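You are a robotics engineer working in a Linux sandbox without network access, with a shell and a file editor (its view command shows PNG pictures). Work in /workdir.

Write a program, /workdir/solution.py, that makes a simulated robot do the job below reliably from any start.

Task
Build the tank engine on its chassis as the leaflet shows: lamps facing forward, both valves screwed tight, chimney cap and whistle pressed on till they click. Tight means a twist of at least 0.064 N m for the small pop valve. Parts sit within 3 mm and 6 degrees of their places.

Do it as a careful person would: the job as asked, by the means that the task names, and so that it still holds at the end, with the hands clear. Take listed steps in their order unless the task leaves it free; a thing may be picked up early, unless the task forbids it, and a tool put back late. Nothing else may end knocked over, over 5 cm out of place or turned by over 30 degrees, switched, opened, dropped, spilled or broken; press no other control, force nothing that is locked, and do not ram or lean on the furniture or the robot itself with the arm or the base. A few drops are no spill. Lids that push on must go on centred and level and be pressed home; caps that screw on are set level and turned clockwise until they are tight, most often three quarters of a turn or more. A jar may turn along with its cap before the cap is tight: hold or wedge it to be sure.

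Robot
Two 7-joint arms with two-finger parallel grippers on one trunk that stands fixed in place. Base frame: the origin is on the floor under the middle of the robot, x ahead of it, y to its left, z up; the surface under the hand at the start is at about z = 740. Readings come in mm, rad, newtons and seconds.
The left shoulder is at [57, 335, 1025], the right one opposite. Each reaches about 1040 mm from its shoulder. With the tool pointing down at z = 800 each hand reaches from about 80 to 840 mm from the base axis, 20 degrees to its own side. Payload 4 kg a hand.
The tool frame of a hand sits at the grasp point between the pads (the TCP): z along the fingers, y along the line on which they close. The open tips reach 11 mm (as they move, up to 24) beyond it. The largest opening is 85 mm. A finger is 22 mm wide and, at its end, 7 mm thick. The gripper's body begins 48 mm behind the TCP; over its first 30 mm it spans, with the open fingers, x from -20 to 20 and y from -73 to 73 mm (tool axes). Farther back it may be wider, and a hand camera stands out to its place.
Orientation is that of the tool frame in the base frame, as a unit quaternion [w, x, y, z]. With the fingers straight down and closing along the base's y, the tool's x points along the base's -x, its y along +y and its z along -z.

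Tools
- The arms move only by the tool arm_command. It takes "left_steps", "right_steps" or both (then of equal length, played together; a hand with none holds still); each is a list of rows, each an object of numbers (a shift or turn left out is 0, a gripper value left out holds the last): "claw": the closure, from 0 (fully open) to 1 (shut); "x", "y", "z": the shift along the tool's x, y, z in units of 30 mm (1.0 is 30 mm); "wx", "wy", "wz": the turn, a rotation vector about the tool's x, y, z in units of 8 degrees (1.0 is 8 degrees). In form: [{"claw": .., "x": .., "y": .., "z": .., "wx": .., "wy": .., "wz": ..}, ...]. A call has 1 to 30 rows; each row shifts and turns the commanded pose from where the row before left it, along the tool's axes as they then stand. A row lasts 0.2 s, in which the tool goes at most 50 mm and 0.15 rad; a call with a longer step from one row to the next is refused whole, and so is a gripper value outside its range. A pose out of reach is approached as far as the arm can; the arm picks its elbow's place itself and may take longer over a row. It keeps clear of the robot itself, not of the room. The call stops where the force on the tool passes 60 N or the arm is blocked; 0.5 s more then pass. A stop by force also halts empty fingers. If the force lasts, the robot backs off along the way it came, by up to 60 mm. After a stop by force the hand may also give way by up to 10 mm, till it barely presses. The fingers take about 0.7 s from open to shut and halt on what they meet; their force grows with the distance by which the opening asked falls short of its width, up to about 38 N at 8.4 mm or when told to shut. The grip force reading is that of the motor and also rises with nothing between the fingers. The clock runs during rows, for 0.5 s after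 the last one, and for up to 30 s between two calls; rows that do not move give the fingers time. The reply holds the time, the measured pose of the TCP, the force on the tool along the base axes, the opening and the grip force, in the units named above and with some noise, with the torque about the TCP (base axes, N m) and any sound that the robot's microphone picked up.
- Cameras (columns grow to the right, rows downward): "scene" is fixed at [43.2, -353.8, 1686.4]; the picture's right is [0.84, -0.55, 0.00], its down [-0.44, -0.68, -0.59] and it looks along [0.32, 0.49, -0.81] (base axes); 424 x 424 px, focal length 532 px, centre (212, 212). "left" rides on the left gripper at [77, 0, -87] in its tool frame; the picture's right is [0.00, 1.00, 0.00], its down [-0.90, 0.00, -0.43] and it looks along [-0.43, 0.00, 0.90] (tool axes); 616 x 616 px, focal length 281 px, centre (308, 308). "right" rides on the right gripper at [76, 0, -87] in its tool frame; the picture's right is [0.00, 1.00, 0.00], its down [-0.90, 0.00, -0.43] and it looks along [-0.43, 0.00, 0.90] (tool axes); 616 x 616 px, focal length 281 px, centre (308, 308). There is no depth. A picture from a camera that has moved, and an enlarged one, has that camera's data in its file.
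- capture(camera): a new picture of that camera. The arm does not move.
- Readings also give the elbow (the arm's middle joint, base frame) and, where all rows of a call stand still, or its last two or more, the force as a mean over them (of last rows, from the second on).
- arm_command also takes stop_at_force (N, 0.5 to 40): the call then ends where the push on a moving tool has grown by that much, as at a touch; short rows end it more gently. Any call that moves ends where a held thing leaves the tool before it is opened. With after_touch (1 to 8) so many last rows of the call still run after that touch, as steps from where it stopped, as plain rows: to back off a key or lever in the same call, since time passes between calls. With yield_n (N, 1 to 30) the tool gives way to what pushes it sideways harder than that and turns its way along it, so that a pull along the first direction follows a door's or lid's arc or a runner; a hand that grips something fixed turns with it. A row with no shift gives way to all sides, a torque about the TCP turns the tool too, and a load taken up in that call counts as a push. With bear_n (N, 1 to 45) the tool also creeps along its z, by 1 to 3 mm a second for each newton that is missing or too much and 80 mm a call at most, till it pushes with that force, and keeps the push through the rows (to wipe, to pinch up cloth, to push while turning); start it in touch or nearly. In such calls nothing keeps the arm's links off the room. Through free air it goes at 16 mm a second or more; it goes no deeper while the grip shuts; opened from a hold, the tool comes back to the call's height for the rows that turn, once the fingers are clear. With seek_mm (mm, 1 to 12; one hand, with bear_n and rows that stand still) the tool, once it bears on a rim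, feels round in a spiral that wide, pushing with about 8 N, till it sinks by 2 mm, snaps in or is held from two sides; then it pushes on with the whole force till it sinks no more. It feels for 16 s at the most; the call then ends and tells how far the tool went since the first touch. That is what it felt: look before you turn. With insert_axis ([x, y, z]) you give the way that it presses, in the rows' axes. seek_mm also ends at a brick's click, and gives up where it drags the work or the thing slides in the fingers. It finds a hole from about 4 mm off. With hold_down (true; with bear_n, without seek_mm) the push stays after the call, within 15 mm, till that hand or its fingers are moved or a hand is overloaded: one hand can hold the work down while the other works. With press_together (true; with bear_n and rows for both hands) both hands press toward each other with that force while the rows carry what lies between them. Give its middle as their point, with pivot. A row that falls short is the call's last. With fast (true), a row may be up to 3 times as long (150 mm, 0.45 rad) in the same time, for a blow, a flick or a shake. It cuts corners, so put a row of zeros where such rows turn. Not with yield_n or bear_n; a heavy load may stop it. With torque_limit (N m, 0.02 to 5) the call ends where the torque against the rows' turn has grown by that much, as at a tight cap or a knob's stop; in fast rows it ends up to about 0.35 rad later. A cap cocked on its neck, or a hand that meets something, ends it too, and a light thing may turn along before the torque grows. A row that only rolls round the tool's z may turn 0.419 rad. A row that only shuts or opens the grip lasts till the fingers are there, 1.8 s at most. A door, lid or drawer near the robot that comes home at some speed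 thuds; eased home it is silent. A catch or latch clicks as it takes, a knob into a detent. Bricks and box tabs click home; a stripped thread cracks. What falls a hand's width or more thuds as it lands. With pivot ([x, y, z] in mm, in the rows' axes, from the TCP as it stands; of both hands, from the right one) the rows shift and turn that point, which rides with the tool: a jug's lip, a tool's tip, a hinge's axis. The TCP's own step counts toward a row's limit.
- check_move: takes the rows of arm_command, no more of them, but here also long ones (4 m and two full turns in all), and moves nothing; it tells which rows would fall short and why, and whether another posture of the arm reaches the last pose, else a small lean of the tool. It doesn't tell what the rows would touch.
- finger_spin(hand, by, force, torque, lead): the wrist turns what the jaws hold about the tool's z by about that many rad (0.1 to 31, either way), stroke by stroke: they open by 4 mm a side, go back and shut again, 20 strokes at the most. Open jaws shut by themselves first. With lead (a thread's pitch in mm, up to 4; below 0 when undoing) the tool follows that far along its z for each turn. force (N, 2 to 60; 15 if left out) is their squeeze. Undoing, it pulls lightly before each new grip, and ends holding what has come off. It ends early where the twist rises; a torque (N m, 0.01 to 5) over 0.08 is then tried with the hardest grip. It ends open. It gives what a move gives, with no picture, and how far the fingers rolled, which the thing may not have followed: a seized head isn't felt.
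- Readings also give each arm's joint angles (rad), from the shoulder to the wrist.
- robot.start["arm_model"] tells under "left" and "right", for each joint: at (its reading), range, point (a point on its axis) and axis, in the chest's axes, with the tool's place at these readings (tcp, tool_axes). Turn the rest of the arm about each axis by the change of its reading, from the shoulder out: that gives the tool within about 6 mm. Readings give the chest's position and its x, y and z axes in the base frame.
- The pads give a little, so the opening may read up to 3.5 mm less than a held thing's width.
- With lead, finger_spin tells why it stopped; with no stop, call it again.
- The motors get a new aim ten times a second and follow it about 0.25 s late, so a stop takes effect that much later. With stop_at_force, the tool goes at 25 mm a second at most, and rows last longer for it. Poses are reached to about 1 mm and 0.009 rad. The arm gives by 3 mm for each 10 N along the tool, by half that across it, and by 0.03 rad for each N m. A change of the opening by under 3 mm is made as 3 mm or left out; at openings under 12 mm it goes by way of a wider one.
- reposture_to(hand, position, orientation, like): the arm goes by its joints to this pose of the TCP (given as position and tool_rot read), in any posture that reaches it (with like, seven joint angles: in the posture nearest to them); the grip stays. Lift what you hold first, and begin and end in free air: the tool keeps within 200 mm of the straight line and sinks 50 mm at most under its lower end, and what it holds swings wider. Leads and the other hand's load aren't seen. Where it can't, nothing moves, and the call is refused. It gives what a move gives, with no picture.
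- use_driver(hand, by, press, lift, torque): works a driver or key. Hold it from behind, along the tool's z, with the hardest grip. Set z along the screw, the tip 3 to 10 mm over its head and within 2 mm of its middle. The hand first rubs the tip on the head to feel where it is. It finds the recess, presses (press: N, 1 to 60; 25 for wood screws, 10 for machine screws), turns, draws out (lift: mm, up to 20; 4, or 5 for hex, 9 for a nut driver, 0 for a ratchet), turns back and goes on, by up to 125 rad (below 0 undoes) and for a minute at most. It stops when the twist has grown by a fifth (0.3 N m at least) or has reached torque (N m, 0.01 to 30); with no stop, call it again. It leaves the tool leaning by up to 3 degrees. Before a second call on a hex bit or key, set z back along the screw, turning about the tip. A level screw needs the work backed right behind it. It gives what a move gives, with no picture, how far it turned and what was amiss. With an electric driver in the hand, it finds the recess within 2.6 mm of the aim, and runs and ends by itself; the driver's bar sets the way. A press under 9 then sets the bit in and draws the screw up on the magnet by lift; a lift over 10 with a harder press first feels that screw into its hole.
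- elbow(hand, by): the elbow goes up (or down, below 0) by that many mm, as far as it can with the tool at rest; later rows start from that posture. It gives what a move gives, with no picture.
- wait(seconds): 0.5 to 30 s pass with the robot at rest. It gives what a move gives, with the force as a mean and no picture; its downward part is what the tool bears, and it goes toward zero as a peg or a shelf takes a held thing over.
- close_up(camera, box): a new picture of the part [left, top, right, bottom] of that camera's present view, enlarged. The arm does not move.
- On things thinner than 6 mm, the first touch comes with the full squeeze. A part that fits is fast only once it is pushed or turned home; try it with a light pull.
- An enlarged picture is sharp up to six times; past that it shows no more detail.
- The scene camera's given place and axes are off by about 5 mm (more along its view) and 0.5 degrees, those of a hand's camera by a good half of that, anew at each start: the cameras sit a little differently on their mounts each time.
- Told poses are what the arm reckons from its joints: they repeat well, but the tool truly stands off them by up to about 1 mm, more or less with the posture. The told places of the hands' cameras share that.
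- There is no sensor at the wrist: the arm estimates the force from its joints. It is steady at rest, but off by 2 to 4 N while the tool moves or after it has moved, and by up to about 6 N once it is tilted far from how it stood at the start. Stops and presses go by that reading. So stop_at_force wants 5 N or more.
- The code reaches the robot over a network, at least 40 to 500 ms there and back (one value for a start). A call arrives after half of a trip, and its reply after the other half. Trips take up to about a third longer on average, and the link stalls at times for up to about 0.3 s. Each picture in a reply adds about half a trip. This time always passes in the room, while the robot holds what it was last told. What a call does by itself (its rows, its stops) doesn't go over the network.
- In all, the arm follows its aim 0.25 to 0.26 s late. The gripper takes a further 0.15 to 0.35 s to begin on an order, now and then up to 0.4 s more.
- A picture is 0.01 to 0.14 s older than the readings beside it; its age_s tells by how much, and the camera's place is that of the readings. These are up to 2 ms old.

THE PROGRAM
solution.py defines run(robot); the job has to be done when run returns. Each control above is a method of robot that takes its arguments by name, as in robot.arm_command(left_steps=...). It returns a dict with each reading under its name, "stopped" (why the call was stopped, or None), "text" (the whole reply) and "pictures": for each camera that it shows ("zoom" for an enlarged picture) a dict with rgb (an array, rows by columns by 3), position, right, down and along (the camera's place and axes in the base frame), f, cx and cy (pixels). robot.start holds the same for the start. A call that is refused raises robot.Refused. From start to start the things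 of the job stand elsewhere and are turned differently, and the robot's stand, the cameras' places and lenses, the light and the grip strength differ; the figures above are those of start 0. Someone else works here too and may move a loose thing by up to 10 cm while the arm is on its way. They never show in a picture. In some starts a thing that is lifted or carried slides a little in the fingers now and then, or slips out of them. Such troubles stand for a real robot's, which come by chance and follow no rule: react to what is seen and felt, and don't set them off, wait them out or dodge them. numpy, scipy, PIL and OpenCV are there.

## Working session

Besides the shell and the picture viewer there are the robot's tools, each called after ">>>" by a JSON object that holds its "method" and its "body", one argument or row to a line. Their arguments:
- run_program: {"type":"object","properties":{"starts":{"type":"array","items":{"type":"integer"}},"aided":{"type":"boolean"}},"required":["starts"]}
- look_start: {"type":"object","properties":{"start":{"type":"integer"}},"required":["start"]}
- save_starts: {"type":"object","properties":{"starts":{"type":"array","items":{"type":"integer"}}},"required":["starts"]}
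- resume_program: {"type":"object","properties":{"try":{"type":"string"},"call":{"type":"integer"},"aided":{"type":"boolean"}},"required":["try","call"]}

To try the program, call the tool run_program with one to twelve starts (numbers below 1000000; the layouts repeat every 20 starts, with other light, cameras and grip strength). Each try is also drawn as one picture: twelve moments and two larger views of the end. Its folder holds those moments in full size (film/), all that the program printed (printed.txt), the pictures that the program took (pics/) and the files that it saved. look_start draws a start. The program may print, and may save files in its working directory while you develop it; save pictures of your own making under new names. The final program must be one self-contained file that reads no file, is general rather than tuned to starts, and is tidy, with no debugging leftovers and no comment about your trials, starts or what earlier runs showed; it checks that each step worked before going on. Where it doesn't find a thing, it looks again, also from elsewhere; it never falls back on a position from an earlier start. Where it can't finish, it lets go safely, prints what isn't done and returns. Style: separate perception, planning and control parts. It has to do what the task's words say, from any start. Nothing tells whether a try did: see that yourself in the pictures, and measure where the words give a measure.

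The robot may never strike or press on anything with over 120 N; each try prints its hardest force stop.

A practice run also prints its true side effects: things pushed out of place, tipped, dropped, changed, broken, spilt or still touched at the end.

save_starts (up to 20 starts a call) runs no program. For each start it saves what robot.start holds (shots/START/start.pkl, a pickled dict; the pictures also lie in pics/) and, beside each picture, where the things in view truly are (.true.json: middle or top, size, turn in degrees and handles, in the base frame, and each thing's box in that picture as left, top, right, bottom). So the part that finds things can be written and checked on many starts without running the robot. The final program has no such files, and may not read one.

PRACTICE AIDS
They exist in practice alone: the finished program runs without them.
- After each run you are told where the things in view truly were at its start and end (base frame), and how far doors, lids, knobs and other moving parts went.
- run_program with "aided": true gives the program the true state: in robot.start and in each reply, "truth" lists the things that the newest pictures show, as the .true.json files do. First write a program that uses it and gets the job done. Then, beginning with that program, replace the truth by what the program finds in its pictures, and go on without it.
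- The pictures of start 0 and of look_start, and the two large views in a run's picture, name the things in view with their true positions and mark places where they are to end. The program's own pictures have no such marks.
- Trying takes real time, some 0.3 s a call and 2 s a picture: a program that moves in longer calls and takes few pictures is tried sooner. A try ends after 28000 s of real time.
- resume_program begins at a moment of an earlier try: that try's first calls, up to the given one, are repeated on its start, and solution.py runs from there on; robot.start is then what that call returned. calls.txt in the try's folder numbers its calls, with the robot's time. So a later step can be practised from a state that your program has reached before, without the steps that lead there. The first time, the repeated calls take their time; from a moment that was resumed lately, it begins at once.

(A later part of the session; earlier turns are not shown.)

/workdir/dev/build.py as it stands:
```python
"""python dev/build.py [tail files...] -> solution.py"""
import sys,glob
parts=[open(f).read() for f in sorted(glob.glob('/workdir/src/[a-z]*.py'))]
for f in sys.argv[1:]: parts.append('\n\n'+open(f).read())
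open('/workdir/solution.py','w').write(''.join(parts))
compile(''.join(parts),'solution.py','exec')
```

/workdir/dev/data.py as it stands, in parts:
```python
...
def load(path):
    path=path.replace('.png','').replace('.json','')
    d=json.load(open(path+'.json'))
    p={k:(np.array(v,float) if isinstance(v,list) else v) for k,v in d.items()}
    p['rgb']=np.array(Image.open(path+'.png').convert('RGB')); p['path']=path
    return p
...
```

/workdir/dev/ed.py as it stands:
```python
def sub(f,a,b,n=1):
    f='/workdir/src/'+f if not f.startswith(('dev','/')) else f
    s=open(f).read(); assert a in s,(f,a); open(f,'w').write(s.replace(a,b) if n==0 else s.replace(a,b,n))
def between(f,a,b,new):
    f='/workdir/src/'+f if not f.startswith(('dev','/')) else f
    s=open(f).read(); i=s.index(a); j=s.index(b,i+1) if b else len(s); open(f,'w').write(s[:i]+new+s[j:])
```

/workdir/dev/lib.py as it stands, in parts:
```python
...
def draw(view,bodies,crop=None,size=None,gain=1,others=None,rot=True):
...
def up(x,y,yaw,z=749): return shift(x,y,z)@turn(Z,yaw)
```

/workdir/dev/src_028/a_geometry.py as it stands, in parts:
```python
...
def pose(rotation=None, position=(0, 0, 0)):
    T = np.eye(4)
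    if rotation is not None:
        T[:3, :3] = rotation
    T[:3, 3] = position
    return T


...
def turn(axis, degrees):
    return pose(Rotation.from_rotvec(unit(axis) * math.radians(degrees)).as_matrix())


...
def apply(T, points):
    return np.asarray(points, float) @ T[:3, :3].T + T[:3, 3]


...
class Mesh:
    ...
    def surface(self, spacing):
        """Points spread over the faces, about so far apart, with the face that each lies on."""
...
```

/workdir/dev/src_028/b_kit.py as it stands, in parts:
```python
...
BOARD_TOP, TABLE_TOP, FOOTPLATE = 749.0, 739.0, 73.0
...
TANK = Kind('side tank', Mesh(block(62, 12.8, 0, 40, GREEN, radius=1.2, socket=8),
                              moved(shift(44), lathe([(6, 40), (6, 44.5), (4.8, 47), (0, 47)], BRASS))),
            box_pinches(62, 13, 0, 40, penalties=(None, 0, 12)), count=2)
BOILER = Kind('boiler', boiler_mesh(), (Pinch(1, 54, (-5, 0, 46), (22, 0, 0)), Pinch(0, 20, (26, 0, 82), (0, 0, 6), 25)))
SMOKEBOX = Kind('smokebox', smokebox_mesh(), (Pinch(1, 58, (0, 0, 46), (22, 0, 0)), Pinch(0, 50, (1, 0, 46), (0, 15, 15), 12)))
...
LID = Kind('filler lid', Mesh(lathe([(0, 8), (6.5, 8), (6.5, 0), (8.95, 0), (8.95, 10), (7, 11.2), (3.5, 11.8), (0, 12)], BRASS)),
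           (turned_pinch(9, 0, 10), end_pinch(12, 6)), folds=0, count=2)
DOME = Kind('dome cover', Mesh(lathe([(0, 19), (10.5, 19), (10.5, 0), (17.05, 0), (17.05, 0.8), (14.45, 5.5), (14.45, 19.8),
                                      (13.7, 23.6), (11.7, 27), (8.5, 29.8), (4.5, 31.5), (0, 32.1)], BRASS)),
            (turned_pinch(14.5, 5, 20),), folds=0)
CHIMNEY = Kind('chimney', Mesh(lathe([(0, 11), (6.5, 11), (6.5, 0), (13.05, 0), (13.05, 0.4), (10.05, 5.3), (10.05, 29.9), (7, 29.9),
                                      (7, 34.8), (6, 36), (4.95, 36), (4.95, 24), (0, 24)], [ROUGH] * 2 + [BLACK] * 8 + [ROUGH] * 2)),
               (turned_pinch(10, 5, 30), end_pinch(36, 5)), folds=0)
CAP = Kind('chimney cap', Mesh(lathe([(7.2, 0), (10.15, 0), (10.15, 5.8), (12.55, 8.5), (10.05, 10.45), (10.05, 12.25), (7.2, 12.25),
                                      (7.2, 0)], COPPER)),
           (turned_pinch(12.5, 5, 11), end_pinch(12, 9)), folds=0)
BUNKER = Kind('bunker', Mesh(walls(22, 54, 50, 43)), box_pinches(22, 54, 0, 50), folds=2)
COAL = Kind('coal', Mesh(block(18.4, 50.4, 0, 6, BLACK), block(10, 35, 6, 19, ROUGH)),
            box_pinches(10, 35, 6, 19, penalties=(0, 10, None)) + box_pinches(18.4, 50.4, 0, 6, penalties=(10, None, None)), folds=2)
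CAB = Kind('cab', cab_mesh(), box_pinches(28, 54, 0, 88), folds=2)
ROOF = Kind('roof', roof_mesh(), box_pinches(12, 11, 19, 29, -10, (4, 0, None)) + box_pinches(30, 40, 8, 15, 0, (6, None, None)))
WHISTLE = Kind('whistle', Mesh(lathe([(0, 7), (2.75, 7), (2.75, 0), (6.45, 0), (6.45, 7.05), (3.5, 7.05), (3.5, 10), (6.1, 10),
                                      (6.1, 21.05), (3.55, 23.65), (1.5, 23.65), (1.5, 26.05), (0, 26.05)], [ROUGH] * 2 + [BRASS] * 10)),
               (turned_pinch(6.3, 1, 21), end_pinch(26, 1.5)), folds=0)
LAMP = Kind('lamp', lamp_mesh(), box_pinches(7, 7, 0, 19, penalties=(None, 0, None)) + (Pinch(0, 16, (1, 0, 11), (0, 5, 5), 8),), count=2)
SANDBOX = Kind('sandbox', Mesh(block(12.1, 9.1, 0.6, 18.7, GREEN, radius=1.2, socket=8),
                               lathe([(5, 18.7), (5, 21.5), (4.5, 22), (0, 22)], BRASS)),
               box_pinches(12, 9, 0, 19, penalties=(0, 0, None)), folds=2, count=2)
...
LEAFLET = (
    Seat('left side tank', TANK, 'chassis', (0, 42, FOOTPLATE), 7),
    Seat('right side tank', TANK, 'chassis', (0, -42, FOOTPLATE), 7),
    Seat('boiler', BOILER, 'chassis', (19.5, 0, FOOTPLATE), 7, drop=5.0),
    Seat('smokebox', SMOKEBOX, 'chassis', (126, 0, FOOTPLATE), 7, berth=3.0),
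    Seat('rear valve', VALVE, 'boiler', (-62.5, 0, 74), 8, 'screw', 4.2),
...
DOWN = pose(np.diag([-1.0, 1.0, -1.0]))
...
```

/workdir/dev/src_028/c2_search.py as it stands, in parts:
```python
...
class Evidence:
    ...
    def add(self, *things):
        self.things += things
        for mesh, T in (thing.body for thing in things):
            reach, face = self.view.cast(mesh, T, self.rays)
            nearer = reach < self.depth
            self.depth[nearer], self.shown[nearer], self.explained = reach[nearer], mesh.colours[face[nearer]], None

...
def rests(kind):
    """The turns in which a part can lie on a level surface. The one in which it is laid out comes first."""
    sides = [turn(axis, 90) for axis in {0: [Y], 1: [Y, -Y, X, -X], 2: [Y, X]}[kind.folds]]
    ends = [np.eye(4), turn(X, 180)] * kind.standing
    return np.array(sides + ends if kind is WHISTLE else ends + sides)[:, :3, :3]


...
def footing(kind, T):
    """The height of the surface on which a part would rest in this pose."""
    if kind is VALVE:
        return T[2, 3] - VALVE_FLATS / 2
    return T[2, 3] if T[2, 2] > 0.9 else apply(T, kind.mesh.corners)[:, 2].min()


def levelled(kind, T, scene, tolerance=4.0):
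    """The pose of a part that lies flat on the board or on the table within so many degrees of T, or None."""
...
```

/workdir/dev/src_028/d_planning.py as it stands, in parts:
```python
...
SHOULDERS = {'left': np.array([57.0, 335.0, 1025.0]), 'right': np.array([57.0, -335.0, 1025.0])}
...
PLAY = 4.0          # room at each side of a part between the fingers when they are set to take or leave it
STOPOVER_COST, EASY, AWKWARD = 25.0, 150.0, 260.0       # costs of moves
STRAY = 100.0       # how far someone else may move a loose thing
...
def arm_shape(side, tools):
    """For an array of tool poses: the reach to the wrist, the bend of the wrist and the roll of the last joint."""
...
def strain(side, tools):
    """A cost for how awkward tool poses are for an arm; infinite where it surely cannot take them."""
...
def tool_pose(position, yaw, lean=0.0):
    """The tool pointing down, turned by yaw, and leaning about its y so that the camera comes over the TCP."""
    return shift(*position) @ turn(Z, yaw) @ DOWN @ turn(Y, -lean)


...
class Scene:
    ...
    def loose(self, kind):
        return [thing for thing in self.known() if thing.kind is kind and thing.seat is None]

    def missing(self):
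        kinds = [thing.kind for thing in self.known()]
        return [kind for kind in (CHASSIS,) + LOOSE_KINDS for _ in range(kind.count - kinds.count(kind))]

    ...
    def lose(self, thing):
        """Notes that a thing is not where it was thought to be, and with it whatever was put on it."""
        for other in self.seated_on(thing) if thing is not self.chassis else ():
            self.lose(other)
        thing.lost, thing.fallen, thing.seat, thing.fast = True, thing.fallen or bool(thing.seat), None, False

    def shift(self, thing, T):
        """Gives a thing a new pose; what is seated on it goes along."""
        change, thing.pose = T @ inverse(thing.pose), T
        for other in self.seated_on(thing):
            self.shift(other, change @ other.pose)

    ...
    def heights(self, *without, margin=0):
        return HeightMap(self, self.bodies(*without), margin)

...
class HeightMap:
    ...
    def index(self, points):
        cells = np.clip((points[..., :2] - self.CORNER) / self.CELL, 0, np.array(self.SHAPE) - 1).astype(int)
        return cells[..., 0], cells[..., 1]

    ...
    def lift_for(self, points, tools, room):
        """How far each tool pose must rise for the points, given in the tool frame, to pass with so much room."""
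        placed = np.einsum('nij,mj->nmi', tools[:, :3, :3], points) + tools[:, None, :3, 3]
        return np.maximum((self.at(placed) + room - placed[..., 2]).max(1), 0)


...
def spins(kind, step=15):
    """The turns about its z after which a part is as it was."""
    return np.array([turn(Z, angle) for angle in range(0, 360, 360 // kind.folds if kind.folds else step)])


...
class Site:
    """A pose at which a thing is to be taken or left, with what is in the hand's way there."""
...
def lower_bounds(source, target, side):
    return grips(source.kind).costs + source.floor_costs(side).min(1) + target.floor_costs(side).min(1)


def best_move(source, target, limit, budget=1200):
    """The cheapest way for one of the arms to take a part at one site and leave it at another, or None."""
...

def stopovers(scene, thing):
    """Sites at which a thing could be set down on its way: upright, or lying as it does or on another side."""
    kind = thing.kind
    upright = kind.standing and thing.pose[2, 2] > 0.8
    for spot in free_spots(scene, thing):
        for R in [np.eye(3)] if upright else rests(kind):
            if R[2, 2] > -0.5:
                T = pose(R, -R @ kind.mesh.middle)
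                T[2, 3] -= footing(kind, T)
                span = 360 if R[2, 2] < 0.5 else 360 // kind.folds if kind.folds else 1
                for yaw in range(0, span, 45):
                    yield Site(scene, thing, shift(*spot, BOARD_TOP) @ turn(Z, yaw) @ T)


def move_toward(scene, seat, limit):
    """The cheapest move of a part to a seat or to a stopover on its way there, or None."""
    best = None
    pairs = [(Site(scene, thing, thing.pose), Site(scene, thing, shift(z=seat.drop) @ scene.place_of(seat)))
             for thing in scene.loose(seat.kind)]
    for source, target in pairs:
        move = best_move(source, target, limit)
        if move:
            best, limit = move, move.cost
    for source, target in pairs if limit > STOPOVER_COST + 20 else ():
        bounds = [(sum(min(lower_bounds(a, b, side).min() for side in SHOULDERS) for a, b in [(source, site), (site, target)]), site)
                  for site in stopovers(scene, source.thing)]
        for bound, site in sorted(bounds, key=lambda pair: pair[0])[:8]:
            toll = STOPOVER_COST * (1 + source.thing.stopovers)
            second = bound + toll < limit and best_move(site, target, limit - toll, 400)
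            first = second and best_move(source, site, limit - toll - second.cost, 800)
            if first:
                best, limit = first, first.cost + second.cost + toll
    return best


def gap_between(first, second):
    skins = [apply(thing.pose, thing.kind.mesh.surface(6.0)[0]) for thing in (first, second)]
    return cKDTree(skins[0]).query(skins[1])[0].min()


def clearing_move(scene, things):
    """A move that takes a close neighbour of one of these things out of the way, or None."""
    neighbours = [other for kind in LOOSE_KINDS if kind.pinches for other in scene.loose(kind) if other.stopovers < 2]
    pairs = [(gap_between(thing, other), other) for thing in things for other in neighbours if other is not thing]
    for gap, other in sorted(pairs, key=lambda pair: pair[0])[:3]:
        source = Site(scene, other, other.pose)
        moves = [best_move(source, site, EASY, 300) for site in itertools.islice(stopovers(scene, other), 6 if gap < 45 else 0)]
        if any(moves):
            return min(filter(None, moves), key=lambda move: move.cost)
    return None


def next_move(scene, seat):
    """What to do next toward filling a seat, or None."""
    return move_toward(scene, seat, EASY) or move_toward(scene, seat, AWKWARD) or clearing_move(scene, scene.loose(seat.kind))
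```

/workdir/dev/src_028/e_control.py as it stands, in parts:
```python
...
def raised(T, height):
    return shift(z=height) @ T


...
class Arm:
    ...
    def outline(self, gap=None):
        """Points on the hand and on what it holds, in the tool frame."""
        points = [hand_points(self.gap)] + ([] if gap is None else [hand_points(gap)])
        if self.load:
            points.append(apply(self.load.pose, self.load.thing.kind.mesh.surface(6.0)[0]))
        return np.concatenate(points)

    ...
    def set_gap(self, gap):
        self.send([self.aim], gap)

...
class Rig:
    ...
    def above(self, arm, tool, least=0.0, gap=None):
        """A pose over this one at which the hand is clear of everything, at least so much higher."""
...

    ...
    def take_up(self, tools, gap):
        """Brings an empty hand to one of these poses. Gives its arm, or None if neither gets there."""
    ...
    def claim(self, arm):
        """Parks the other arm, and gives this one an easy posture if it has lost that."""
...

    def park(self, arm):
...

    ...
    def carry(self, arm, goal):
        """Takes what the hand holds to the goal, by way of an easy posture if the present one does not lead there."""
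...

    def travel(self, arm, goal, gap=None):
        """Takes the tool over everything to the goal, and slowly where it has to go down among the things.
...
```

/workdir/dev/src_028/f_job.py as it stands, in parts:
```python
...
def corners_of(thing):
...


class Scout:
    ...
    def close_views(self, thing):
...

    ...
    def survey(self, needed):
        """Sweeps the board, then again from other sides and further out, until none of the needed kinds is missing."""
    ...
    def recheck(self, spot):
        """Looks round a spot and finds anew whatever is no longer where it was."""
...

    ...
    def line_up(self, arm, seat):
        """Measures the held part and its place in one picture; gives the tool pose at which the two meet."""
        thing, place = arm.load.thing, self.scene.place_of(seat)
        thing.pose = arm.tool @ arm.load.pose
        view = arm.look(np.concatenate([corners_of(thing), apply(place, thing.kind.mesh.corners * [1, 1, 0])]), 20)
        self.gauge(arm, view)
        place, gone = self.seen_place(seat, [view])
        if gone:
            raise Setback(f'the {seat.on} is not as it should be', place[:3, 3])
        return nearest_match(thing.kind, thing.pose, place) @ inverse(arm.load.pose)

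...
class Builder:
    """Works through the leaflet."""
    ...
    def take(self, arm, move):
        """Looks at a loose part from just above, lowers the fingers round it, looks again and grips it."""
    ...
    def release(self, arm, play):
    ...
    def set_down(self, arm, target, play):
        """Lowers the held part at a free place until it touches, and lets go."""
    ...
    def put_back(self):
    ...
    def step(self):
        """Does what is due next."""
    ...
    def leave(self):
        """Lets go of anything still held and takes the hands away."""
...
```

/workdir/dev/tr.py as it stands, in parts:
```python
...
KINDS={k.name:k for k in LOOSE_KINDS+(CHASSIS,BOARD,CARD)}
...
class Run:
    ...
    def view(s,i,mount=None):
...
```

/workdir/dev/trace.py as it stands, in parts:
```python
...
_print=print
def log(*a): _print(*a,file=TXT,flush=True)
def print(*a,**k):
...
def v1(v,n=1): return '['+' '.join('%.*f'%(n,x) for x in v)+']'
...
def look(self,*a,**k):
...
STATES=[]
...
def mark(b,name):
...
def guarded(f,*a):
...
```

```bash
cd /workdir && cat dev/ed.py && cat > /tmp/e1.py <<'EOF'
exec(open('/workdir/dev/ed.py').read())
sub('c2_search.py',"return T[2, 3] if T[2, 2] > 0.9 else apply","return T[2, 3] if T[2, 2] > 0.999 else apply")
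between('d_planning.py','def stopovers(scene, thing):','def move_toward(','''def sites_at(scene, thing, spot, R):
    """Sites at which a thing, turned like this and then about the vertical, touches the board at a spot."""
    kind = thing.kind
    T = pose(R, -R @ kind.mesh.middle)
    T[2, 3] -= footing(kind, T)
    span = 360 if R[2, 2] < 0.999 else 360 // kind.folds if kind.folds else 1
    return [Site(scene, thing, shift(*spot, BOARD_TOP) @ turn(Z, yaw) @ T) for yaw in range(0, span, 45)]


def stopovers(scene, thing):
    """Sites at which a thing could be set down on its way: upright, or lying as it does or on another side."""
    upright = thing.kind.standing and thing.pose[2, 2] > 0.8
    turns = [np.eye(3)] if upright else [R for R in rests(thing.kind) if R[2, 2] > -0.5]
    return [site for spot in free_spots(scene, thing) for R in turns for site in sites_at(scene, thing, spot, R)]


''')
between('d_planning.py','def gap_between(','def clearing_move(','''def turns_left(kind, up):
    """How often a part that lies with this one of its own directions upward has to be turned over before it stands."""
    one_grip = kind.folds == 0 or any(pinch.axis < 2 and abs(up[pinch.axis]) < 0.7 for pinch in kind.pinches)
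    return 0 if up[2] > 0.7 else 1 if up[2] > -0.7 and one_grip else 2


def teetering(kind, R):
    """Turns from which a part, once let go, drops back to this rest: the rest tilted over each of its edges."""
    size = kind.mesh.high - kind.mesh.low
    axes = [Y, -Y] if kind.folds == 0 else [X, -X, Y, -Y]
    return [turn(axis, 0.6 * math.degrees(math.atan2(abs(np.cross(axis, Z) @ R) @ size, abs(R[2]) @ size)))[:3, :3] @ R for axis in axes]


def righting_move(scene, thing):
    """A move that gets a thing out into the open and, as far as it can, nearer to standing upright; or None."""
    kind, source, best, limit = thing.kind, Site(scene, thing, thing.pose), None, 2 * AWKWARD
    ups = thing.pose[2, :3] @ spins(kind)[:, :3, :3]
    now = max(rests(kind), key=lambda R: (ups @ R[2]).max())
    turns = [(now, RIGHTING_COST * turns_left(kind, now[2]))]
    for R in rests(kind):
        if turns_left(kind, R[2]) < turns_left(kind, now[2]):
            toll = RIGHTING_COST * turns_left(kind, R[2])
            turns += [(R, toll)] + [(tilted, toll + 15) for tilted in teetering(kind, R) if (ups @ tilted[2]).max() > (ups @ R[2]).max() + 0.05]
    sites = [(toll + min(lower_bounds(source, site, side).min() for side in SHOULDERS), toll, site)
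             for spot in free_spots(scene, thing, 2) for R, toll in turns for site in sites_at(scene, thing, spot, R)]
    tried = Counter()
    for bound, toll, site in sorted(sites, key=lambda entry: entry[0]):
        tried[toll] += 1
        move = bound < limit and tried[toll] < 9 and best_move(source, site, min(limit - toll, AWKWARD), 600)
        if move:
            best, limit = move, move.cost + toll
    return best


def gap_between(first, second):
    skins = [apply(thing.pose, thing.kind.mesh.surface(6.0)[0]) for thing in (first, second)]
    return cKDTree(skins[0]).query(skins[1])[0].min()


''')
sub('d_planning.py',"STOPOVER_COST, EASY, AWKWARD = 25.0, 150.0, 260.0       # costs of moves","STOPOVER_COST, RIGHTING_COST, EASY, AWKWARD = 25.0, 90.0, 150.0, 260.0      # costs of moves")
EOF
python /tmp/e1.py; cat > dev/righting.py <<'EOF'
exec(open('/workdir/dev/tr.py').read())
r=Run('028_start24')
def nm(R):
    u=R[2]; i=abs(u).argmax(); return ('+' if u[i]>0 else '-')+'xyz'[i]+('(%.0f)'%np.degrees(np.arccos(abs(u[i]))) if abs(u[i])<.999 else '')
done=set(); rnd=np.random.default_rng(1)
for k,st in enumerate(r.states):
    seat=[s for s in LEAFLET if s.name==st['name']][0]
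    if seat.kind in done or (sys.argv[1:] and seat.kind.name not in sys.argv[1:]): continue
    done.add(seat.kind); sc=r.scene(k); th=sc.loose(seat.kind)[0]; kind=th.kind
    sc.things=[t for t in sc.things if t.seat or t is sc.chassis or t is th]
    for R in rests(kind)[1:]:
        out=[]; t0=time.time()
        for y in rnd.uniform(0,360,3):
            T=pose(R,-R@kind.mesh.middle); T[2,3]-=footing(kind,T); th.pose=shift(470,-100,749)@turn(Z,y)@T
            m=righting_move(sc,th); out.append('%s %.0f w%.0f'%(nm(m.target.pose[:3,:3]),m.cost,m.width) if m else '-')
        print('%-12s up=%s:'%(kind.name,nm(R)),', '.join(out),'(%.0fs)'%(time.time()-t0),flush=True)
EOF
timeout 570 python dev/righting.py
```

```text
def sub(f,a,b,n=1):
    f='/workdir/src/'+f if not f.startswith(('dev','/')) else f
    s=open(f).read(); assert a in s,(f,a); open(f,'w').write(s.replace(a,b) if n==0 else s.replace(a,b,n))
def between(f,a,b,new):
    f='/workdir/src/'+f if not f.startswith(('dev','/')) else f
    s=open(f).read(); i=s.index(a); j=s.index(b,i+1) if b else len(s); open(f,'w').write(s[:i]+new+s[j:])
side tank    up=-z: +z(42) 83 w26, +z(42) 83 w26, -x 28 w26 (14s)
side tank    up=-x: +z(42) 12 w26, +z 29 w26, +z(42) 12 w26 (4s)
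side tank    up=+x: +z 29 w26, +z(42) 12 w26, +z 29 w26 (4s)
side tank    up=+y: -x 43 w40, -x 41 w40, -x 42 w40 (8s)
side tank    up=-y: -x 43 w40, -x 42 w40, -x 43 w40 (8s)
boiler       up=-z: +x 27 w54, +x 26 w54, +x 27 w54 (18s)
boiler       up=-x: +z 27 w54, +z 47 w54, +z 36 w54 (6s)
boiler       up=+x: +z(36) 11 w54, +z(36) 23 w54, +z(36) 12 w54 (4s)
boiler       up=+y: +z 83 w20, +z 75 w20, +z 76 w20 (3s)
boiler       up=-y: +z 75 w20, +z 77 w20, +z 77 w20 (3s)
smokebox     up=-z: +x(34) 12 w58, +x(34) 11 w58, +x 26 w58 (18s)
smokebox     up=-x: +z(20) 16 w58, +z 28 w58, +z 27 w58 (3s)
smokebox     up=+x: +z 27 w58, +z 27 w58, +z 27 w58 (4s)
smokebox     up=+y: +z 42 w50, +z 41 w50, +z 41 w50 (4s)
smokebox     up=-y: +z 41 w50, +z 42 w50, +z 41 w50 (4s)
filler lid   up=-z: -x(20) 25 w18, -x(20) 25 w18, -x(20) 25 w18 (12s)
filler lid   up=-x: +z(34) 22 w18, +z(34) 21 w18, +z(34) 22 w18 (7s)
dome cover   up=-z: -x 34 w29, -x 34 w29, -x 34 w29 (17s)
dome cover   up=-x: +z(28) 14 w29, +z 28 w29, +z 28 w29 (9s)
chimney      up=-z: -x 27 w20, -x 27 w20, -x 27 w20 (21s)
chimney      up=-x: +z(22) 16 w20, +z 27 w20, +z 30 w20 (14s)
chimney cap  up=-z: -x(16) 48 w25, -x(16) 48 w25, -x(16) 48 w25 (11s)
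chimney cap  up=-x: +z(38) 13 w25, +z(38) 13 w25, +z(38) 12 w25 (7s)
bunker       up=-z: +z(39) 91 w44, +z(39) 93 w44, +z(39) 91 w44 (17s)
bunker       up=-x: +z(25) 53 w50, +z(25) 51 w50, +z(25) 53 w50 (14s)
bunker       up=+y: +z(39) 12 w44, +z(39) 12 w44, +z 34 w44 (8s)
coal         up=-z: +y 36 w37, +y 36 w37, -y(42) 85 w37 (21s)
coal         up=-x: +z(38) 25 w70, +z(38) 24 w70, +z(38) 23 w70 (6s)
coal         up=+y: +y(42) 10 w20, +y(42) 10 w20, +y(42) 10 w20 (6s)
cab          up=-z: +y 31 w56, +y 30 w56, +y 31 w56 (8s)
cab          up=-x: -, -, - (4s)
cab          up=+y: +z(31) 17 w56, +z 31 w56, +z 30 w56 (3s)
roof         up=-z: +y(45) 85 w60, -y(45) 85 w60, -y(45) 101 w60 (23s)
roof         up=-x: +z(39) 18 w22, +z 30 w22, +z(39) 15 w22 (4s)
roof         up=+x: +z(39) 16 w22, +z(39) 13 w22, +z(39) 16 w22 (5s)
roof         up=+y: +y(45) 16 w60, +y(45) 23 w24, +y(45) 17 w60 (6s)
roof         up=-y: -y(45) 23 w24, -y(45) 16 w60, -y(45) 16 w60 (5s)
whistle      up=+z: +z 0 w13, +z 0 w13, +z 0 w13 (1s)
whistle      up=-z: -x(38) 12 w13, -x(38) 11 w13, -x(38) 11 w13 (10s)
lamp         up=-z: +x(31) 12 w14, -x 27 w14, +x(31) 12 w14 (11s)
lamp         up=-x: +z(23) 16 w14, +z 29 w14, +z(23) 16 w14 (2s)
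lamp         up=+x: +z 28 w14, +z 28 w14, +z 28 w14 (2s)
lamp         up=+y: +z(19) 40 w16, +z 57 w16, +z 66 w16 (3s)
lamp         up=-y: +z(19) 41 w16, +z(19) 41 w16, +z(19) 40 w16 (4s)
sandbox      up=-z: +y(30) 12 w24, +y(30) 12 w24, +y(30) 13 w24 (11s)
sandbox      up=-x: +z(29) 13 w18, +z(29) 14 w18, +z(29) 13 w18 (4s)
sandbox      up=+y: +z 29 w24, +z(24) 16 w24, +z(24) 14 w24 (4s)
```

```bash
cd /workdir && cat > /tmp/e2.py <<'EOF'
exec(open('/workdir/dev/ed.py').read())
between('d_planning.py','def next_move(',None,'''def next_move(scene, seat):
    """What to do next toward filling a seat, or None."""
    things = scene.loose(seat.kind)
    tumbled = [thing for thing in things if thing.pose[2, 2] < 0.8 and seat.kind.standing]
    return move_toward(scene, seat, EASY) or any_move(scene, tumbled) or move_toward(scene, seat, AWKWARD) \\
        or any_move(scene, [thing for thing in things if thing not in tumbled]) or clearing_move(scene, things)
''')
sub('d_planning.py','def gap_between(','''def any_move(scene, things):
    return next(filter(None, (righting_move(scene, thing) for thing in sorted(things, key=lambda thing: thing.stopovers))), None)


def gap_between(''')
sub('f_job.py','''        thing.pose = arm.tool @ arm.load.pose
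        self.release(arm, play)

''','''        thing.pose = arm.tool @ arm.load.pose
        self.release(arm, play)
        if levelled(thing.kind, thing.pose, self.scene, 10) is None:
            self.scene.lose(thing)
            self.scout.unsure.append(thing.middle)

''')
EOF
python /tmp/e2.py; cat > dev/lab.py <<'EOF'
# practice only: show undersides (start 0) or tumble parts and record views
def settle(b,kind):
    for _ in range(3):
        try:
            while b.scout.unsure: b.scout.recheck(b.scout.unsure.pop())
            if kind in b.scene.missing() and _==0: b.scout.survey([kind])
            return
        except Setback as e: log('** settle',e)
def grab(b,thing):
    for _ in range(2):
        if thing.lost: return None,None
        src=Site(b.scene,thing,thing.pose)
        ms=[m for spot in free_spots(b.scene,thing,2) for s in sites_at(b.scene,thing,spot,rests(thing.kind)[0])[::2] for m in [best_move(src,s,150,200)] if m]
        if not ms: return None,None
        m=min(ms,key=lambda m:m.cost); arm=b.rig.arms[m.side]
        try:
            b.rig.claim(arm); b.take(arm,m); return arm,m
        except Setback as e:
            log('** grab',e); b.scout.unsure+=[] if e.spot is None else [e.spot]; settle(b,thing.kind)
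    return None,None
def show(b,arm,m):
    other=[a for a in b.rig.arms.values() if a is not arm][0]; s=1 if arm.side=='left' else -1
    A=tool_pose((500,70*s,1000),90*s,-80); B=tool_pose((500,-60*s,1000),-90*s,-80)
    A,B=[min([T,T@turn(Z,180)],key=lambda T:-T[2,0]) for T in (A,B)]
    if A[1,2]*s>0: A,B=shift(0,140*s)@shift(0,-10*s)@B,shift(0,-130*s)@A
    log('** show',arm.load.thing.kind.name,v1(A[:3,2],2),v1(B[:3,2],2),'pic',PICS[0])
    b.rig.carry(arm,A); b.rig.travel(other,B,85)
    for roll in (0,70):
        arm.move([A@turn(Z,roll*np.sign(-arm.roll+1e-3))])
        th=arm.load.thing; th.pose=arm.tool@arm.load.pose; v=other.look(corners_of(th),12); SHOWN.append((th.kind.name,th.pose,v.call))
    b.rig.park(other); b.set_down(arm,m.thing_source,PLAY)
SHOWN=[]; DROPS=[]
def lab(robot):
    b=Builder(robot); b.step(); b.step(); rnd=np.random.default_rng(int(abs(robot.start['left_position'][0])*10))
    showing=abs(robot.start['left_position'][0]-457)+abs(robot.start['left_position'][1]-294.4)<1
    kinds=[SANDBOX,LAMP,LID,CAP,CHIMNEY,DOME,WHISTLE,TANK,COAL,ROOF,SMOKEBOX,BUNKER,CAB,BOILER]
    if not showing: kinds=[kinds[i] for i in rnd.permutation(len(kinds))]+[LAMP,SANDBOX,LID,TANK]
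    used=[]
    for kind in kinds:
        if b.rig.link.readings['time_s']>1450: break
        things=[t for t in b.scene.loose(kind) if t not in used]
        if not things: continue
        thing=things[0]; used.append(thing); mark(b,kind.name); T0=thing.pose
        try:
            arm,m=grab(b,thing)
            if not arm: continue
            if showing:
                M=namedtuple('M','thing_source'); show(b,arm,M(T0)); continue
            spot=m.target.centre; hm=b.scene.heights(thing,margin=4)
            tools=np.array([shift(*spot[:2],800)@turn(apply(turn(Z,rnd.uniform(0,360)),X),rnd.uniform(50,85))@turn(Z,rnd.uniform(0,360))@DOWN for _ in range(60)])
            tools[:,2,3]+=hm.lift_for(arm.outline(),tools,rnd.uniform(15,50))
            for tool in tools[np.argsort(strain(arm.side,tools)-.4*np.degrees(np.arccos(-tools[:,2,2])))[:4]]:
                with contextlib.suppress(OutOfReach): b.rig.travel(arm,tool); break
            load,arm.load=arm.load,None; thing.pose,thing.lost,thing.fallen=arm.tool@load.pose,True,True
            arm.set_gap(min(load.width+30,85)); arm.move([raised(arm.aim,60)])
            log('** DROP',kind.name,v1(thing.middle,0)); f0=len(FINDS); b.scout.unsure.append(thing.middle); settle(b,kind)
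            mark(b,'after '+kind.name); rec=dict(kind=kind.name,find=f0,state=len(STATES)-1,index=b.scene.things.index(thing),views=[],hover=[]); DROPS.append(rec)
            if not thing.lost:
                rec['views']=[v.call for v in b.scout.close_views(thing)]
                a=b.rig.take_up([b.rig.above(arm,tool_pose(thing.middle,y,15),50) for y in rnd.uniform(0,360,3)],min(85,2*kind.mesh.radius+10))
                if a: rec['hover']=[a.look(corners_of(thing),20).call]
        except Setback as e:
            log('** lab',e)
            with contextlib.suppress(Setback): b.put_back()
        pickle.dump(dict(shown=SHOWN,drops=DROPS),open('lab.pkl','wb'))
    pickle.dump(dict(shown=SHOWN,drops=DROPS),open('lab.pkl','wb')); b.leave()
def print(*a,**k):
    log('**',*a); t=' '.join(map(str,a))
    if t.startswith('Traceback'): _print('#%d'%CALLS[0],t[-600:])
def run(robot): guarded(lab,robot)
EOF
python - <<'EOF'
exec(open('/workdir/dev/lib.py').read())
for side,s in (('left',1),('right',-1)):
    A=tool_pose((500,70*s,1000),90*s,-80); B=tool_pose((500,-60*s,1000),-90*s,-80)
    A,B=[min([T,T@turn(Z,180)],key=lambda T:-T[2,0]) for T in (A,B)]
    if A[1,2]*s>0: A,B=shift(0,140*s)@shift(0,-10*s)@B,shift(0,-130*s)@A
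    print(A[:3],B[:3],arm_shape(side,A),strain(side,A),arm_shape('left' if s<0 else 'right',B))
EOF
```

```text
[[  -0.     -1.     -0.    500.  ]
 [  -0.17    0.     -0.98   70.  ]
 [   0.98    0.     -0.17 1000.  ]] [[  -0.      1.     -0.    500.  ]
 [   0.17    0.      0.98  -60.  ]
 [   0.98    0.     -0.17 1000.  ]] (np.float64(445.7020055340168), np.float64(73.63399706066336), np.float64(148.6642772586645)) 28.05542417450554 (np.float64(444.9227880895799), np.float64(72.3871602589252), np.float64(-148.72664178060515))
[[  -0.      1.     -0.    500.  ]
 [   0.17    0.      0.98  -70.  ]
 [   0.98    0.     -0.17 1000.  ]] [[  -0.     -1.     -0.    500.  ]
 [  -0.17    0.     -0.98   60.  ]
 [   0.98    0.     -0.17 1000.  ]] (np.float64(445.7020055340168), np.float64(73.63399706066336), np.float64(-148.6642772586645)) 28.05542417450554 (np.float64(444.9227880895799), np.float64(72.3871602589252), np.float64(148.72664178060515))
```

```bash
cd /workdir && sed -i 's/(500,-60\*s,1000)/(500,-90*s,1000)/' dev/lab.py && python dev/build.py dev/trace.py dev/lab.py
```

```text
(no output)
```

>>> {"method": "run_program", "body": {
  "starts": [0,205,207,208],
  "aided": true
}}

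```text
start 0: the program ran to its end; ended at 895 s after 445 calls; force stops 0; side effects: none; picture: runs/030_start0/film.png
truly, at the start (base frame, mm): engine chassis middle [382.0, 237.0, 789.0], turned -92.0 degrees; side tank middle [318.0, 500.0, 772.0], turned -90.0 degrees; filler lid middle [281.0, 507.0, 755.0], turned 27.0 degrees; small sandbox middle [451.0, -75.0, 759.0], turned -178.0 degrees; engine headlamp middle [283.0, -10.0, 758.0], turned -73.0 degrees; side tank middle [378.0, 500.0, 772.0], turned -90.0 degrees; filler lid middle [261.0, 438.0, 755.0], turned -39.0 degrees; small sandbox middle [427.0, -2.0, 759.0], turned 169.0 degrees; engine headlamp middle [277.0, 148.0, 758.0], turned -118.0 degrees; smokebox middle [269.0, 65.0, 792.0], turned 84.0 degrees; engine boiler middle [505.0, 206.0, 795.0], turned -90.0 degrees; chimney middle [320.0, -12.0, 767.0], turned -54.0 degrees; brass dome cover middle [540.0, -31.0, 763.0], turned 34.0 degrees; coal bunker middle [520.0, 525.0, 774.0], turned 0.0 degrees; coal load middle [442.0, 512.0, 758.0], turned 0.0 degrees; engine cab middle [521.0, 378.0, 793.0], turned 0.0 degrees
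truly, at the end (base frame, mm): engine chassis middle [382.0, 237.0, 789.0], turned -92.0 degrees; side tank middle [318.0, 500.0, 772.0], turned -90.0 degrees; filler lid middle [459.0, 119.0, 755.0], turned 141.0 degrees; small sandbox middle [451.0, -76.0, 759.0], turned -177.0 degrees; engine headlamp middle [283.0, -10.0, 758.0], turned -73.0 degrees; side tank middle [378.0, 500.0, 772.0], turned -90.0 degrees; filler lid middle [261.0, 438.0, 755.0], turned -39.0 degrees; small sandbox middle [427.0, -2.0, 759.0], turned 169.0 degrees; engine headlamp middle [277.0, 149.0, 758.0], turned -118.0 degrees; smokebox middle [270.0, 65.0, 792.0], turned 85.0 degrees; engine boiler middle [505.0, 206.0, 795.0], turned -90.0 degrees; chimney middle [320.0, -12.0, 767.0], turned -55.0 degrees; brass dome cover middle [540.0, -32.0, 763.0], turned 34.0 degrees; coal bunker middle [520.0, 530.0, 774.0], turned 0.0 degrees; coal load middle [441.0, 514.0, 758.0], turned 0.0 degrees; engine cab middle [523.0, 378.0, 793.0], turned 0.0 degrees

start 205: the program ran to its end; ended at 1569 s after 681 calls; force stops 0; side effects: none; picture: runs/030_start205/film.png
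truly, at the start (base frame, mm): engine chassis middle [515.0, 150.0, 789.0], turned -90.0 degrees; side tank middle [468.0, 450.0, 772.0], turned -90.0 degrees; filler lid middle [414.0, 480.0, 755.0], turned -90.0 degrees; small sandbox middle [682.0, -103.0, 759.0], turned -114.0 degrees; engine headlamp middle [687.0, 7.0, 758.0], turned -120.0 degrees; side tank middle [528.0, 450.0, 772.0], turned -90.0 degrees; filler lid middle [414.0, 425.0, 755.0], turned -90.0 degrees; small sandbox middle [411.0, 85.0, 759.0], turned -16.0 degrees; engine headlamp middle [635.0, -47.0, 758.0], turned 152.0 degrees; smokebox middle [599.0, -114.0, 792.0], turned -13.0 degrees; engine boiler middle [655.0, 156.0, 795.0], turned -90.0 degrees; chimney middle [674.0, -145.0, 767.0], turned -79.0 degrees; brass dome cover middle [421.0, -96.0, 763.0], turned -13.0 degrees; coal bunker middle [680.0, 446.0, 774.0], turned -55.0 degrees; coal load middle [592.0, 462.0, 758.0], turned 0.0 degrees; engine cab middle [671.0, 328.0, 793.0], turned 0.0 degrees
truly, at the end (base frame, mm): engine chassis middle [515.0, 150.0, 789.0], turned -90.0 degrees; side tank middle [468.0, 450.0, 772.0], turned -90.0 degrees; filler lid middle [683.0, 312.0, 758.0], turned 178.0 degrees; small sandbox middle [504.0, -96.0, 761.0], turned 126.0 degrees; engine headlamp middle [393.0, -183.0, 756.0], turned 165.0 degrees; side tank middle [528.0, 450.0, 772.0], turned -90.0 degrees; filler lid middle [414.0, 425.0, 755.0], turned -90.0 degrees; small sandbox middle [418.0, -111.0, 759.0], turned 78.0 degrees; engine headlamp middle [583.0, -80.0, 756.0], turned 160.0 degrees; smokebox middle [590.0, -195.0, 772.0], turned -117.0 degrees; engine boiler middle [655.0, 156.0, 795.0], turned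 -90.0 degrees; brass dome cover middle [475.0, -109.0, 763.0], turned -34.0 degrees; coal load middle [592.0, 462.0, 758.0], turned 0.0 degrees; engine cab middle [472.0, -284.0, 790.0], turned 142.0 degrees; small pop valve middle [414.0, -17.0, 756.0], turned -56.0 degrees; red club t-shirt middle [611.0, 728.0, 770.0], its own corners (two of the hem, then the upper outer ends) [[577.0, 712.0, 747.0], [604.0, 710.0, 741.0], [669.0, 642.0, 741.0], [583.0, 828.0, 741.0]], the middle of its top edge [653.0, 754.0, 741.0], 21% lying open

start 207: the program ran to its end; ended at 1548 s after 748 calls; force stops 0; side effects: smokebox on the floor; picture: runs/030_start207/film.png
truly, at the start (base frame, mm): engine chassis middle [415.0, 200.0, 789.0], turned -90.0 degrees; side tank middle [368.0, 500.0, 772.0], turned -90.0 degrees; filler lid middle [314.0, 530.0, 755.0], turned -90.0 degrees; small sandbox middle [322.0, 44.0, 759.0], turned -5.0 degrees; engine headlamp middle [459.0, -53.0, 758.0], turned -164.0 degrees; side tank middle [428.0, 500.0, 772.0], turned -90.0 degrees; filler lid middle [328.0, 483.0, 755.0], turned 160.0 degrees; small sandbox middle [519.0, 20.0, 759.0], turned 14.0 degrees; engine headlamp middle [357.0, -73.0, 758.0], turned 73.0 degrees; smokebox middle [547.0, -44.0, 792.0], turned 27.0 degrees; engine boiler middle [555.0, 206.0, 795.0], turned -90.0 degrees; chimney middle [323.0, 183.0, 767.0], turned -120.0 degrees; brass dome cover middle [425.0, -105.0, 763.0], turned -90.0 degrees; coal bunker middle [570.0, 525.0, 774.0], turned 0.0 degrees; coal load middle [493.0, 470.0, 758.0], turned 165.0 degrees; engine cab middle [571.0, 378.0, 793.0], turned 0.0 degrees
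truly, at the end (base frame, mm): engine chassis middle [415.0, 200.0, 789.0], turned -90.0 degrees; side tank middle [368.0, 500.0, 772.0], turned -90.0 degrees; filler lid middle [534.0, -86.0, 758.0], turned -65.0 degrees; small sandbox middle [333.0, 44.0, 761.0], turned 175.0 degrees; engine headlamp middle [459.0, -53.0, 758.0], turned -164.0 degrees; side tank middle [428.0, 500.0, 772.0], turned -90.0 degrees; filler lid middle [328.0, 483.0, 755.0], turned 160.0 degrees; small sandbox middle [519.0, 20.0, 759.0], turned 14.0 degrees; engine headlamp middle [357.0, -73.0, 758.0], turned 73.0 degrees; smokebox middle [238.0, -135.0, 28.0], turned 146.0 degrees; engine boiler middle [555.0, 206.0, 795.0], turned -90.0 degrees; chimney middle [323.0, 183.0, 767.0], turned -120.0 degrees; brass dome cover middle [496.0, -186.0, 763.0], turned -119.0 degrees; coal bunker middle [570.0, 525.0, 774.0], turned 0.0 degrees; coal load middle [493.0, 470.0, 758.0], turned 165.0 degrees; engine cab middle [571.0, 378.0, 793.0], turned 0.0 degrees

start 208: the program ran to its end; ended at 1139 s after 602 calls; force stops 0; side effects: none; picture: runs/030_start208/film.png
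truly, at the start (base frame, mm): engine chassis middle [465.0, 150.0, 789.0], turned -90.0 degrees; side tank middle [416.0, 429.0, 772.0], turned 79.0 degrees; filler lid middle [364.0, 480.0, 755.0], turned -90.0 degrees; small sandbox middle [409.0, -159.0, 759.0], turned -4.0 degrees; engine headlamp middle [465.0, -105.0, 758.0], turned -138.0 degrees; side tank middle [478.0, 450.0, 772.0], turned -90.0 degrees; filler lid middle [364.0, 425.0, 755.0], turned -90.0 degrees; small sandbox middle [556.0, 61.0, 759.0], turned -87.0 degrees; engine headlamp middle [402.0, -68.0, 758.0], turned 103.0 degrees; smokebox middle [555.0, -122.0, 792.0], turned -8.0 degrees; engine boiler middle [605.0, 156.0, 795.0], turned -90.0 degrees; chimney middle [419.0, -119.0, 767.0], turned -154.0 degrees; brass dome cover middle [475.0, -155.0, 763.0], turned -90.0 degrees; coal bunker middle [620.0, 475.0, 774.0], turned 0.0 degrees; coal load middle [542.0, 462.0, 758.0], turned 0.0 degrees; engine cab middle [621.0, 328.0, 793.0], turned 0.0 degrees
truly, at the end (base frame, mm): engine chassis middle [465.0, 150.0, 789.0], turned -90.0 degrees; side tank middle [416.0, 429.0, 772.0], turned 79.0 degrees; filler lid middle [366.0, -149.0, 758.0], turned -116.0 degrees; small sandbox middle [444.0, -225.0, 758.0], turned -111.0 degrees; engine headlamp middle [569.0, -175.0, 756.0], turned 117.0 degrees; side tank middle [478.0, 450.0, 772.0], turned -90.0 degrees; filler lid middle [392.0, 498.0, 755.0], turned 36.0 degrees; small sandbox middle [566.0, 59.0, 758.0], turned -112.0 degrees; engine headlamp middle [376.0, 11.0, 758.0], turned -21.0 degrees; smokebox middle [532.0, -104.0, 792.0], turned -52.0 degrees; engine boiler middle [605.0, 156.0, 795.0], turned -90.0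 degrees; chimney middle [426.0, -192.0, 759.0], turned 152.0 degrees; brass dome cover middle [402.0, -95.0, 763.0], turned 116.0 degrees; coal bunker middle [620.0, 475.0, 774.0], turned 0.0 degrees; coal load middle [542.0, 462.0, 758.0], turned 0.0 degrees; engine cab middle [621.0, 328.0, 793.0], turned 0.0 degrees
```

```bash
cd /workdir; for s in 0 205 207 208; do echo "=== $s"; grep -E '^\*\*' runs/030_start$s/trace.txt | sed -E 's/ +/ /g; s/leads.*//' | cut -c1-90 | paste -sd';' | cut -c1-2200; done; python - <<'EOF'
exec(open('/workdir/dev/tr.py').read())
r=Run('030_start0'); L=pickle.load(open(r.dir+'/lab.pkl','rb'))
ims=[]
for name,T,i in L['shown']:
    ims.append(draw(r.view(i),[(KINDS[name].mesh,T)],crop=1.35,size=330,gain=1.5))
while len(ims)%4: ims.append(ims[0]*0)
print([s[0] for s in L['shown']])
for n,k in (('a',0),('b',16)):
    sub=ims[k:k+16]
    if sub: cv2.imwrite('view/%s.png'%n,np.vstack([np.hstack(sub[i:i+4]) for i in range(0,len(sub),4)])[...,::-1])
EOF
```

```text
=== 0
** show sandbox [-0.00 -0.98 -0.17] [-0.00 0.98 -0.17] pic 25;** show lamp [-0.00 0.98 -0.17] [-0.00 -0.98 -0.17] pic 30;** show filler lid [-0.00 -0.98 -0.17] [-0.00 0.98 -0.17] pic 35;** lab the filler lid slipped out of the fingers;** show chimney cap [-0.00 0.98 -0.17] [-0.00 -0.98 -0.17] pic 39;** show chimney [-0.00 -0.98 -0.17] [-0.00 0.98 -0.17] pic 44;** show dome cover [-0.00 0.98 -0.17] [-0.00 -0.98 -0.17] pic 49;** show whistle [-0.00 -0.98 -0.17] [-0.00 0.98 -0.17] pic 54;** show side tank [-0.00 -0.98 -0.17] [-0.00 0.98 -0.17] pic 59;** show coal [-0.00 -0.98 -0.17] [-0.00 0.98 -0.17] pic 64;** lab the coal slipped out of the fingers;** show roof [-0.00 0.98 -0.17] [-0.00 -0.98 -0.17] pic 66;** show smokebox [-0.00 0.98 -0.17] [-0.00 -0.98 -0.17] pic 71;** show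 bunker [-0.00 -0.98 -0.17] [-0.00 0.98 -0.17] pic 76;** lab the bunker slipped out of the fingers;** show cab [-0.00 -0.98 -0.17] [-0.00 0.98 -0.17] pic 78
=== 205
** find[2] views [15, 26] of 21 NOT ['chimney cap'] ;** DROP cab [488 -201 880];** DROP chimney cap [511 -158 848];** find[5] views [41, 43] of 2 NOT ['smokebox', 'chimney cap'] ;** DROP lamp [403 -163 893];** find[8] views [55, 57] of 1 NOT ['lamp'] ;** DROP filler lid [667 303 844];** DROP sandbox [507 -103 817];** find[11] views [75, 77] of 3 NOT ['smokebox', 'sandbox', 'lamp'] ;** DROP whistle [471 -184 851];** DROP dome cover [432 -109 941];** DROP smokebox [599 -176 958];** find[16] views [108, 110] of 2 NOT ['smokebox', 'roof'] ;** DROP chimney [581 -80 861];** find[19] views [122, 123] of 3 NOT ['smokebox'] ;** DROP lamp [559 -74 842];** DROP sandbox [425 -87 935];** find[22] views [141, 143] of 1 NOT ['sandbox'] 
=== 207
** find[1] views [11, 22] of 21 NOT ['lamp'] ;** DROP smokebox [345 -131 882];** find[3] views [28, 30] of 2 NOT ['smokebox', 'whistle'] ;** find[4] views [31, 33] of 1 NOT ['smokebox'] ;** find[5] views [34, 36] of 1 NOT ['smokebox'] ;** find[6] views [37, 38] of 1 NOT ['smokebox'] ;** find[7] views [39, 50] of 2 NOT ['smokebox'] ;** DROP chimney cap [474 -142 845];** find[9] views [69, 71] of 2 NOT ['chimney cap'] ;** DROP filler lid [561 -70 933];** lab the sandbox slipped out of the fingers;** grab the whistle is not where it was;** find[12] views [91, 93] of 2 NOT ['whistle'] ;** find[13] views [94, 95] of 1 NOT ['whistle'] ;** find[14] views [96, 107] of 3 NOT ['whistle'] ;** find[15] views [108, 110] of 1 NOT ['whistle'] ;** grab the whistle is not where it was;** find[17] views [124, 126] of 1 NOT ['whistle'] ;** find[18] views [127, 138] of 1 NOT ['whistle'] ;** find[19] views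 [139, 141] of 1 NOT ['whistle'] ;** find[20] views [142, 153] of 2 NOT ['smokebox', 'whistle'] ;** find[21] views [154, 155] of 1 NOT ['whistle'] ;** find[23] views [159, 182] of 4 NOT ['smokebox', 'whistle'] ;** find[24] views [183, 185] of 1 NOT ['smokebox'] ;** DROP dome cover [518 -157 836];** find[26] views [191, 193] of 2 NOT ['whistle'] ;** find[27] views [194, 195] of 1 NOT ['whistle'] 
=== 208
** DROP whistle [447 -232 840];** DROP sandbox [451 -213 814];** DROP chimney [373 -165 933];** find[4] views [43, 45] of 1 NOT ['chimney'] ;** find[5] views [46, 48] of 1 NOT ['chimney'] ;** find[6] views [49, 51] of 1 NOT ['chimney'] ;** DROP smokebox [546 -125 839];** DROP filler lid [365 -151 854];** DROP dome cover [409 -126 863];** DROP chimney cap [542 -190 857];** DROP lamp [558 -197 840];** DROP lamp [358 -32 922];** lab the sandbox slipped out of the fingers;** DROP filler lid [386 502 840];** find[14] views [125, 127] of 2 NOT ['sandbox'] 
['sandbox', 'sandbox', 'lamp', 'lamp', 'filler lid', 'filler lid', 'chimney cap', 'chimney cap', 'chimney', 'chimney', 'dome cover', 'dome cover', 'whistle', 'whistle', 'side tank', 'side tank', 'roof', 'roof', 'smokebox', 'smokebox', 'cab', 'cab']
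```

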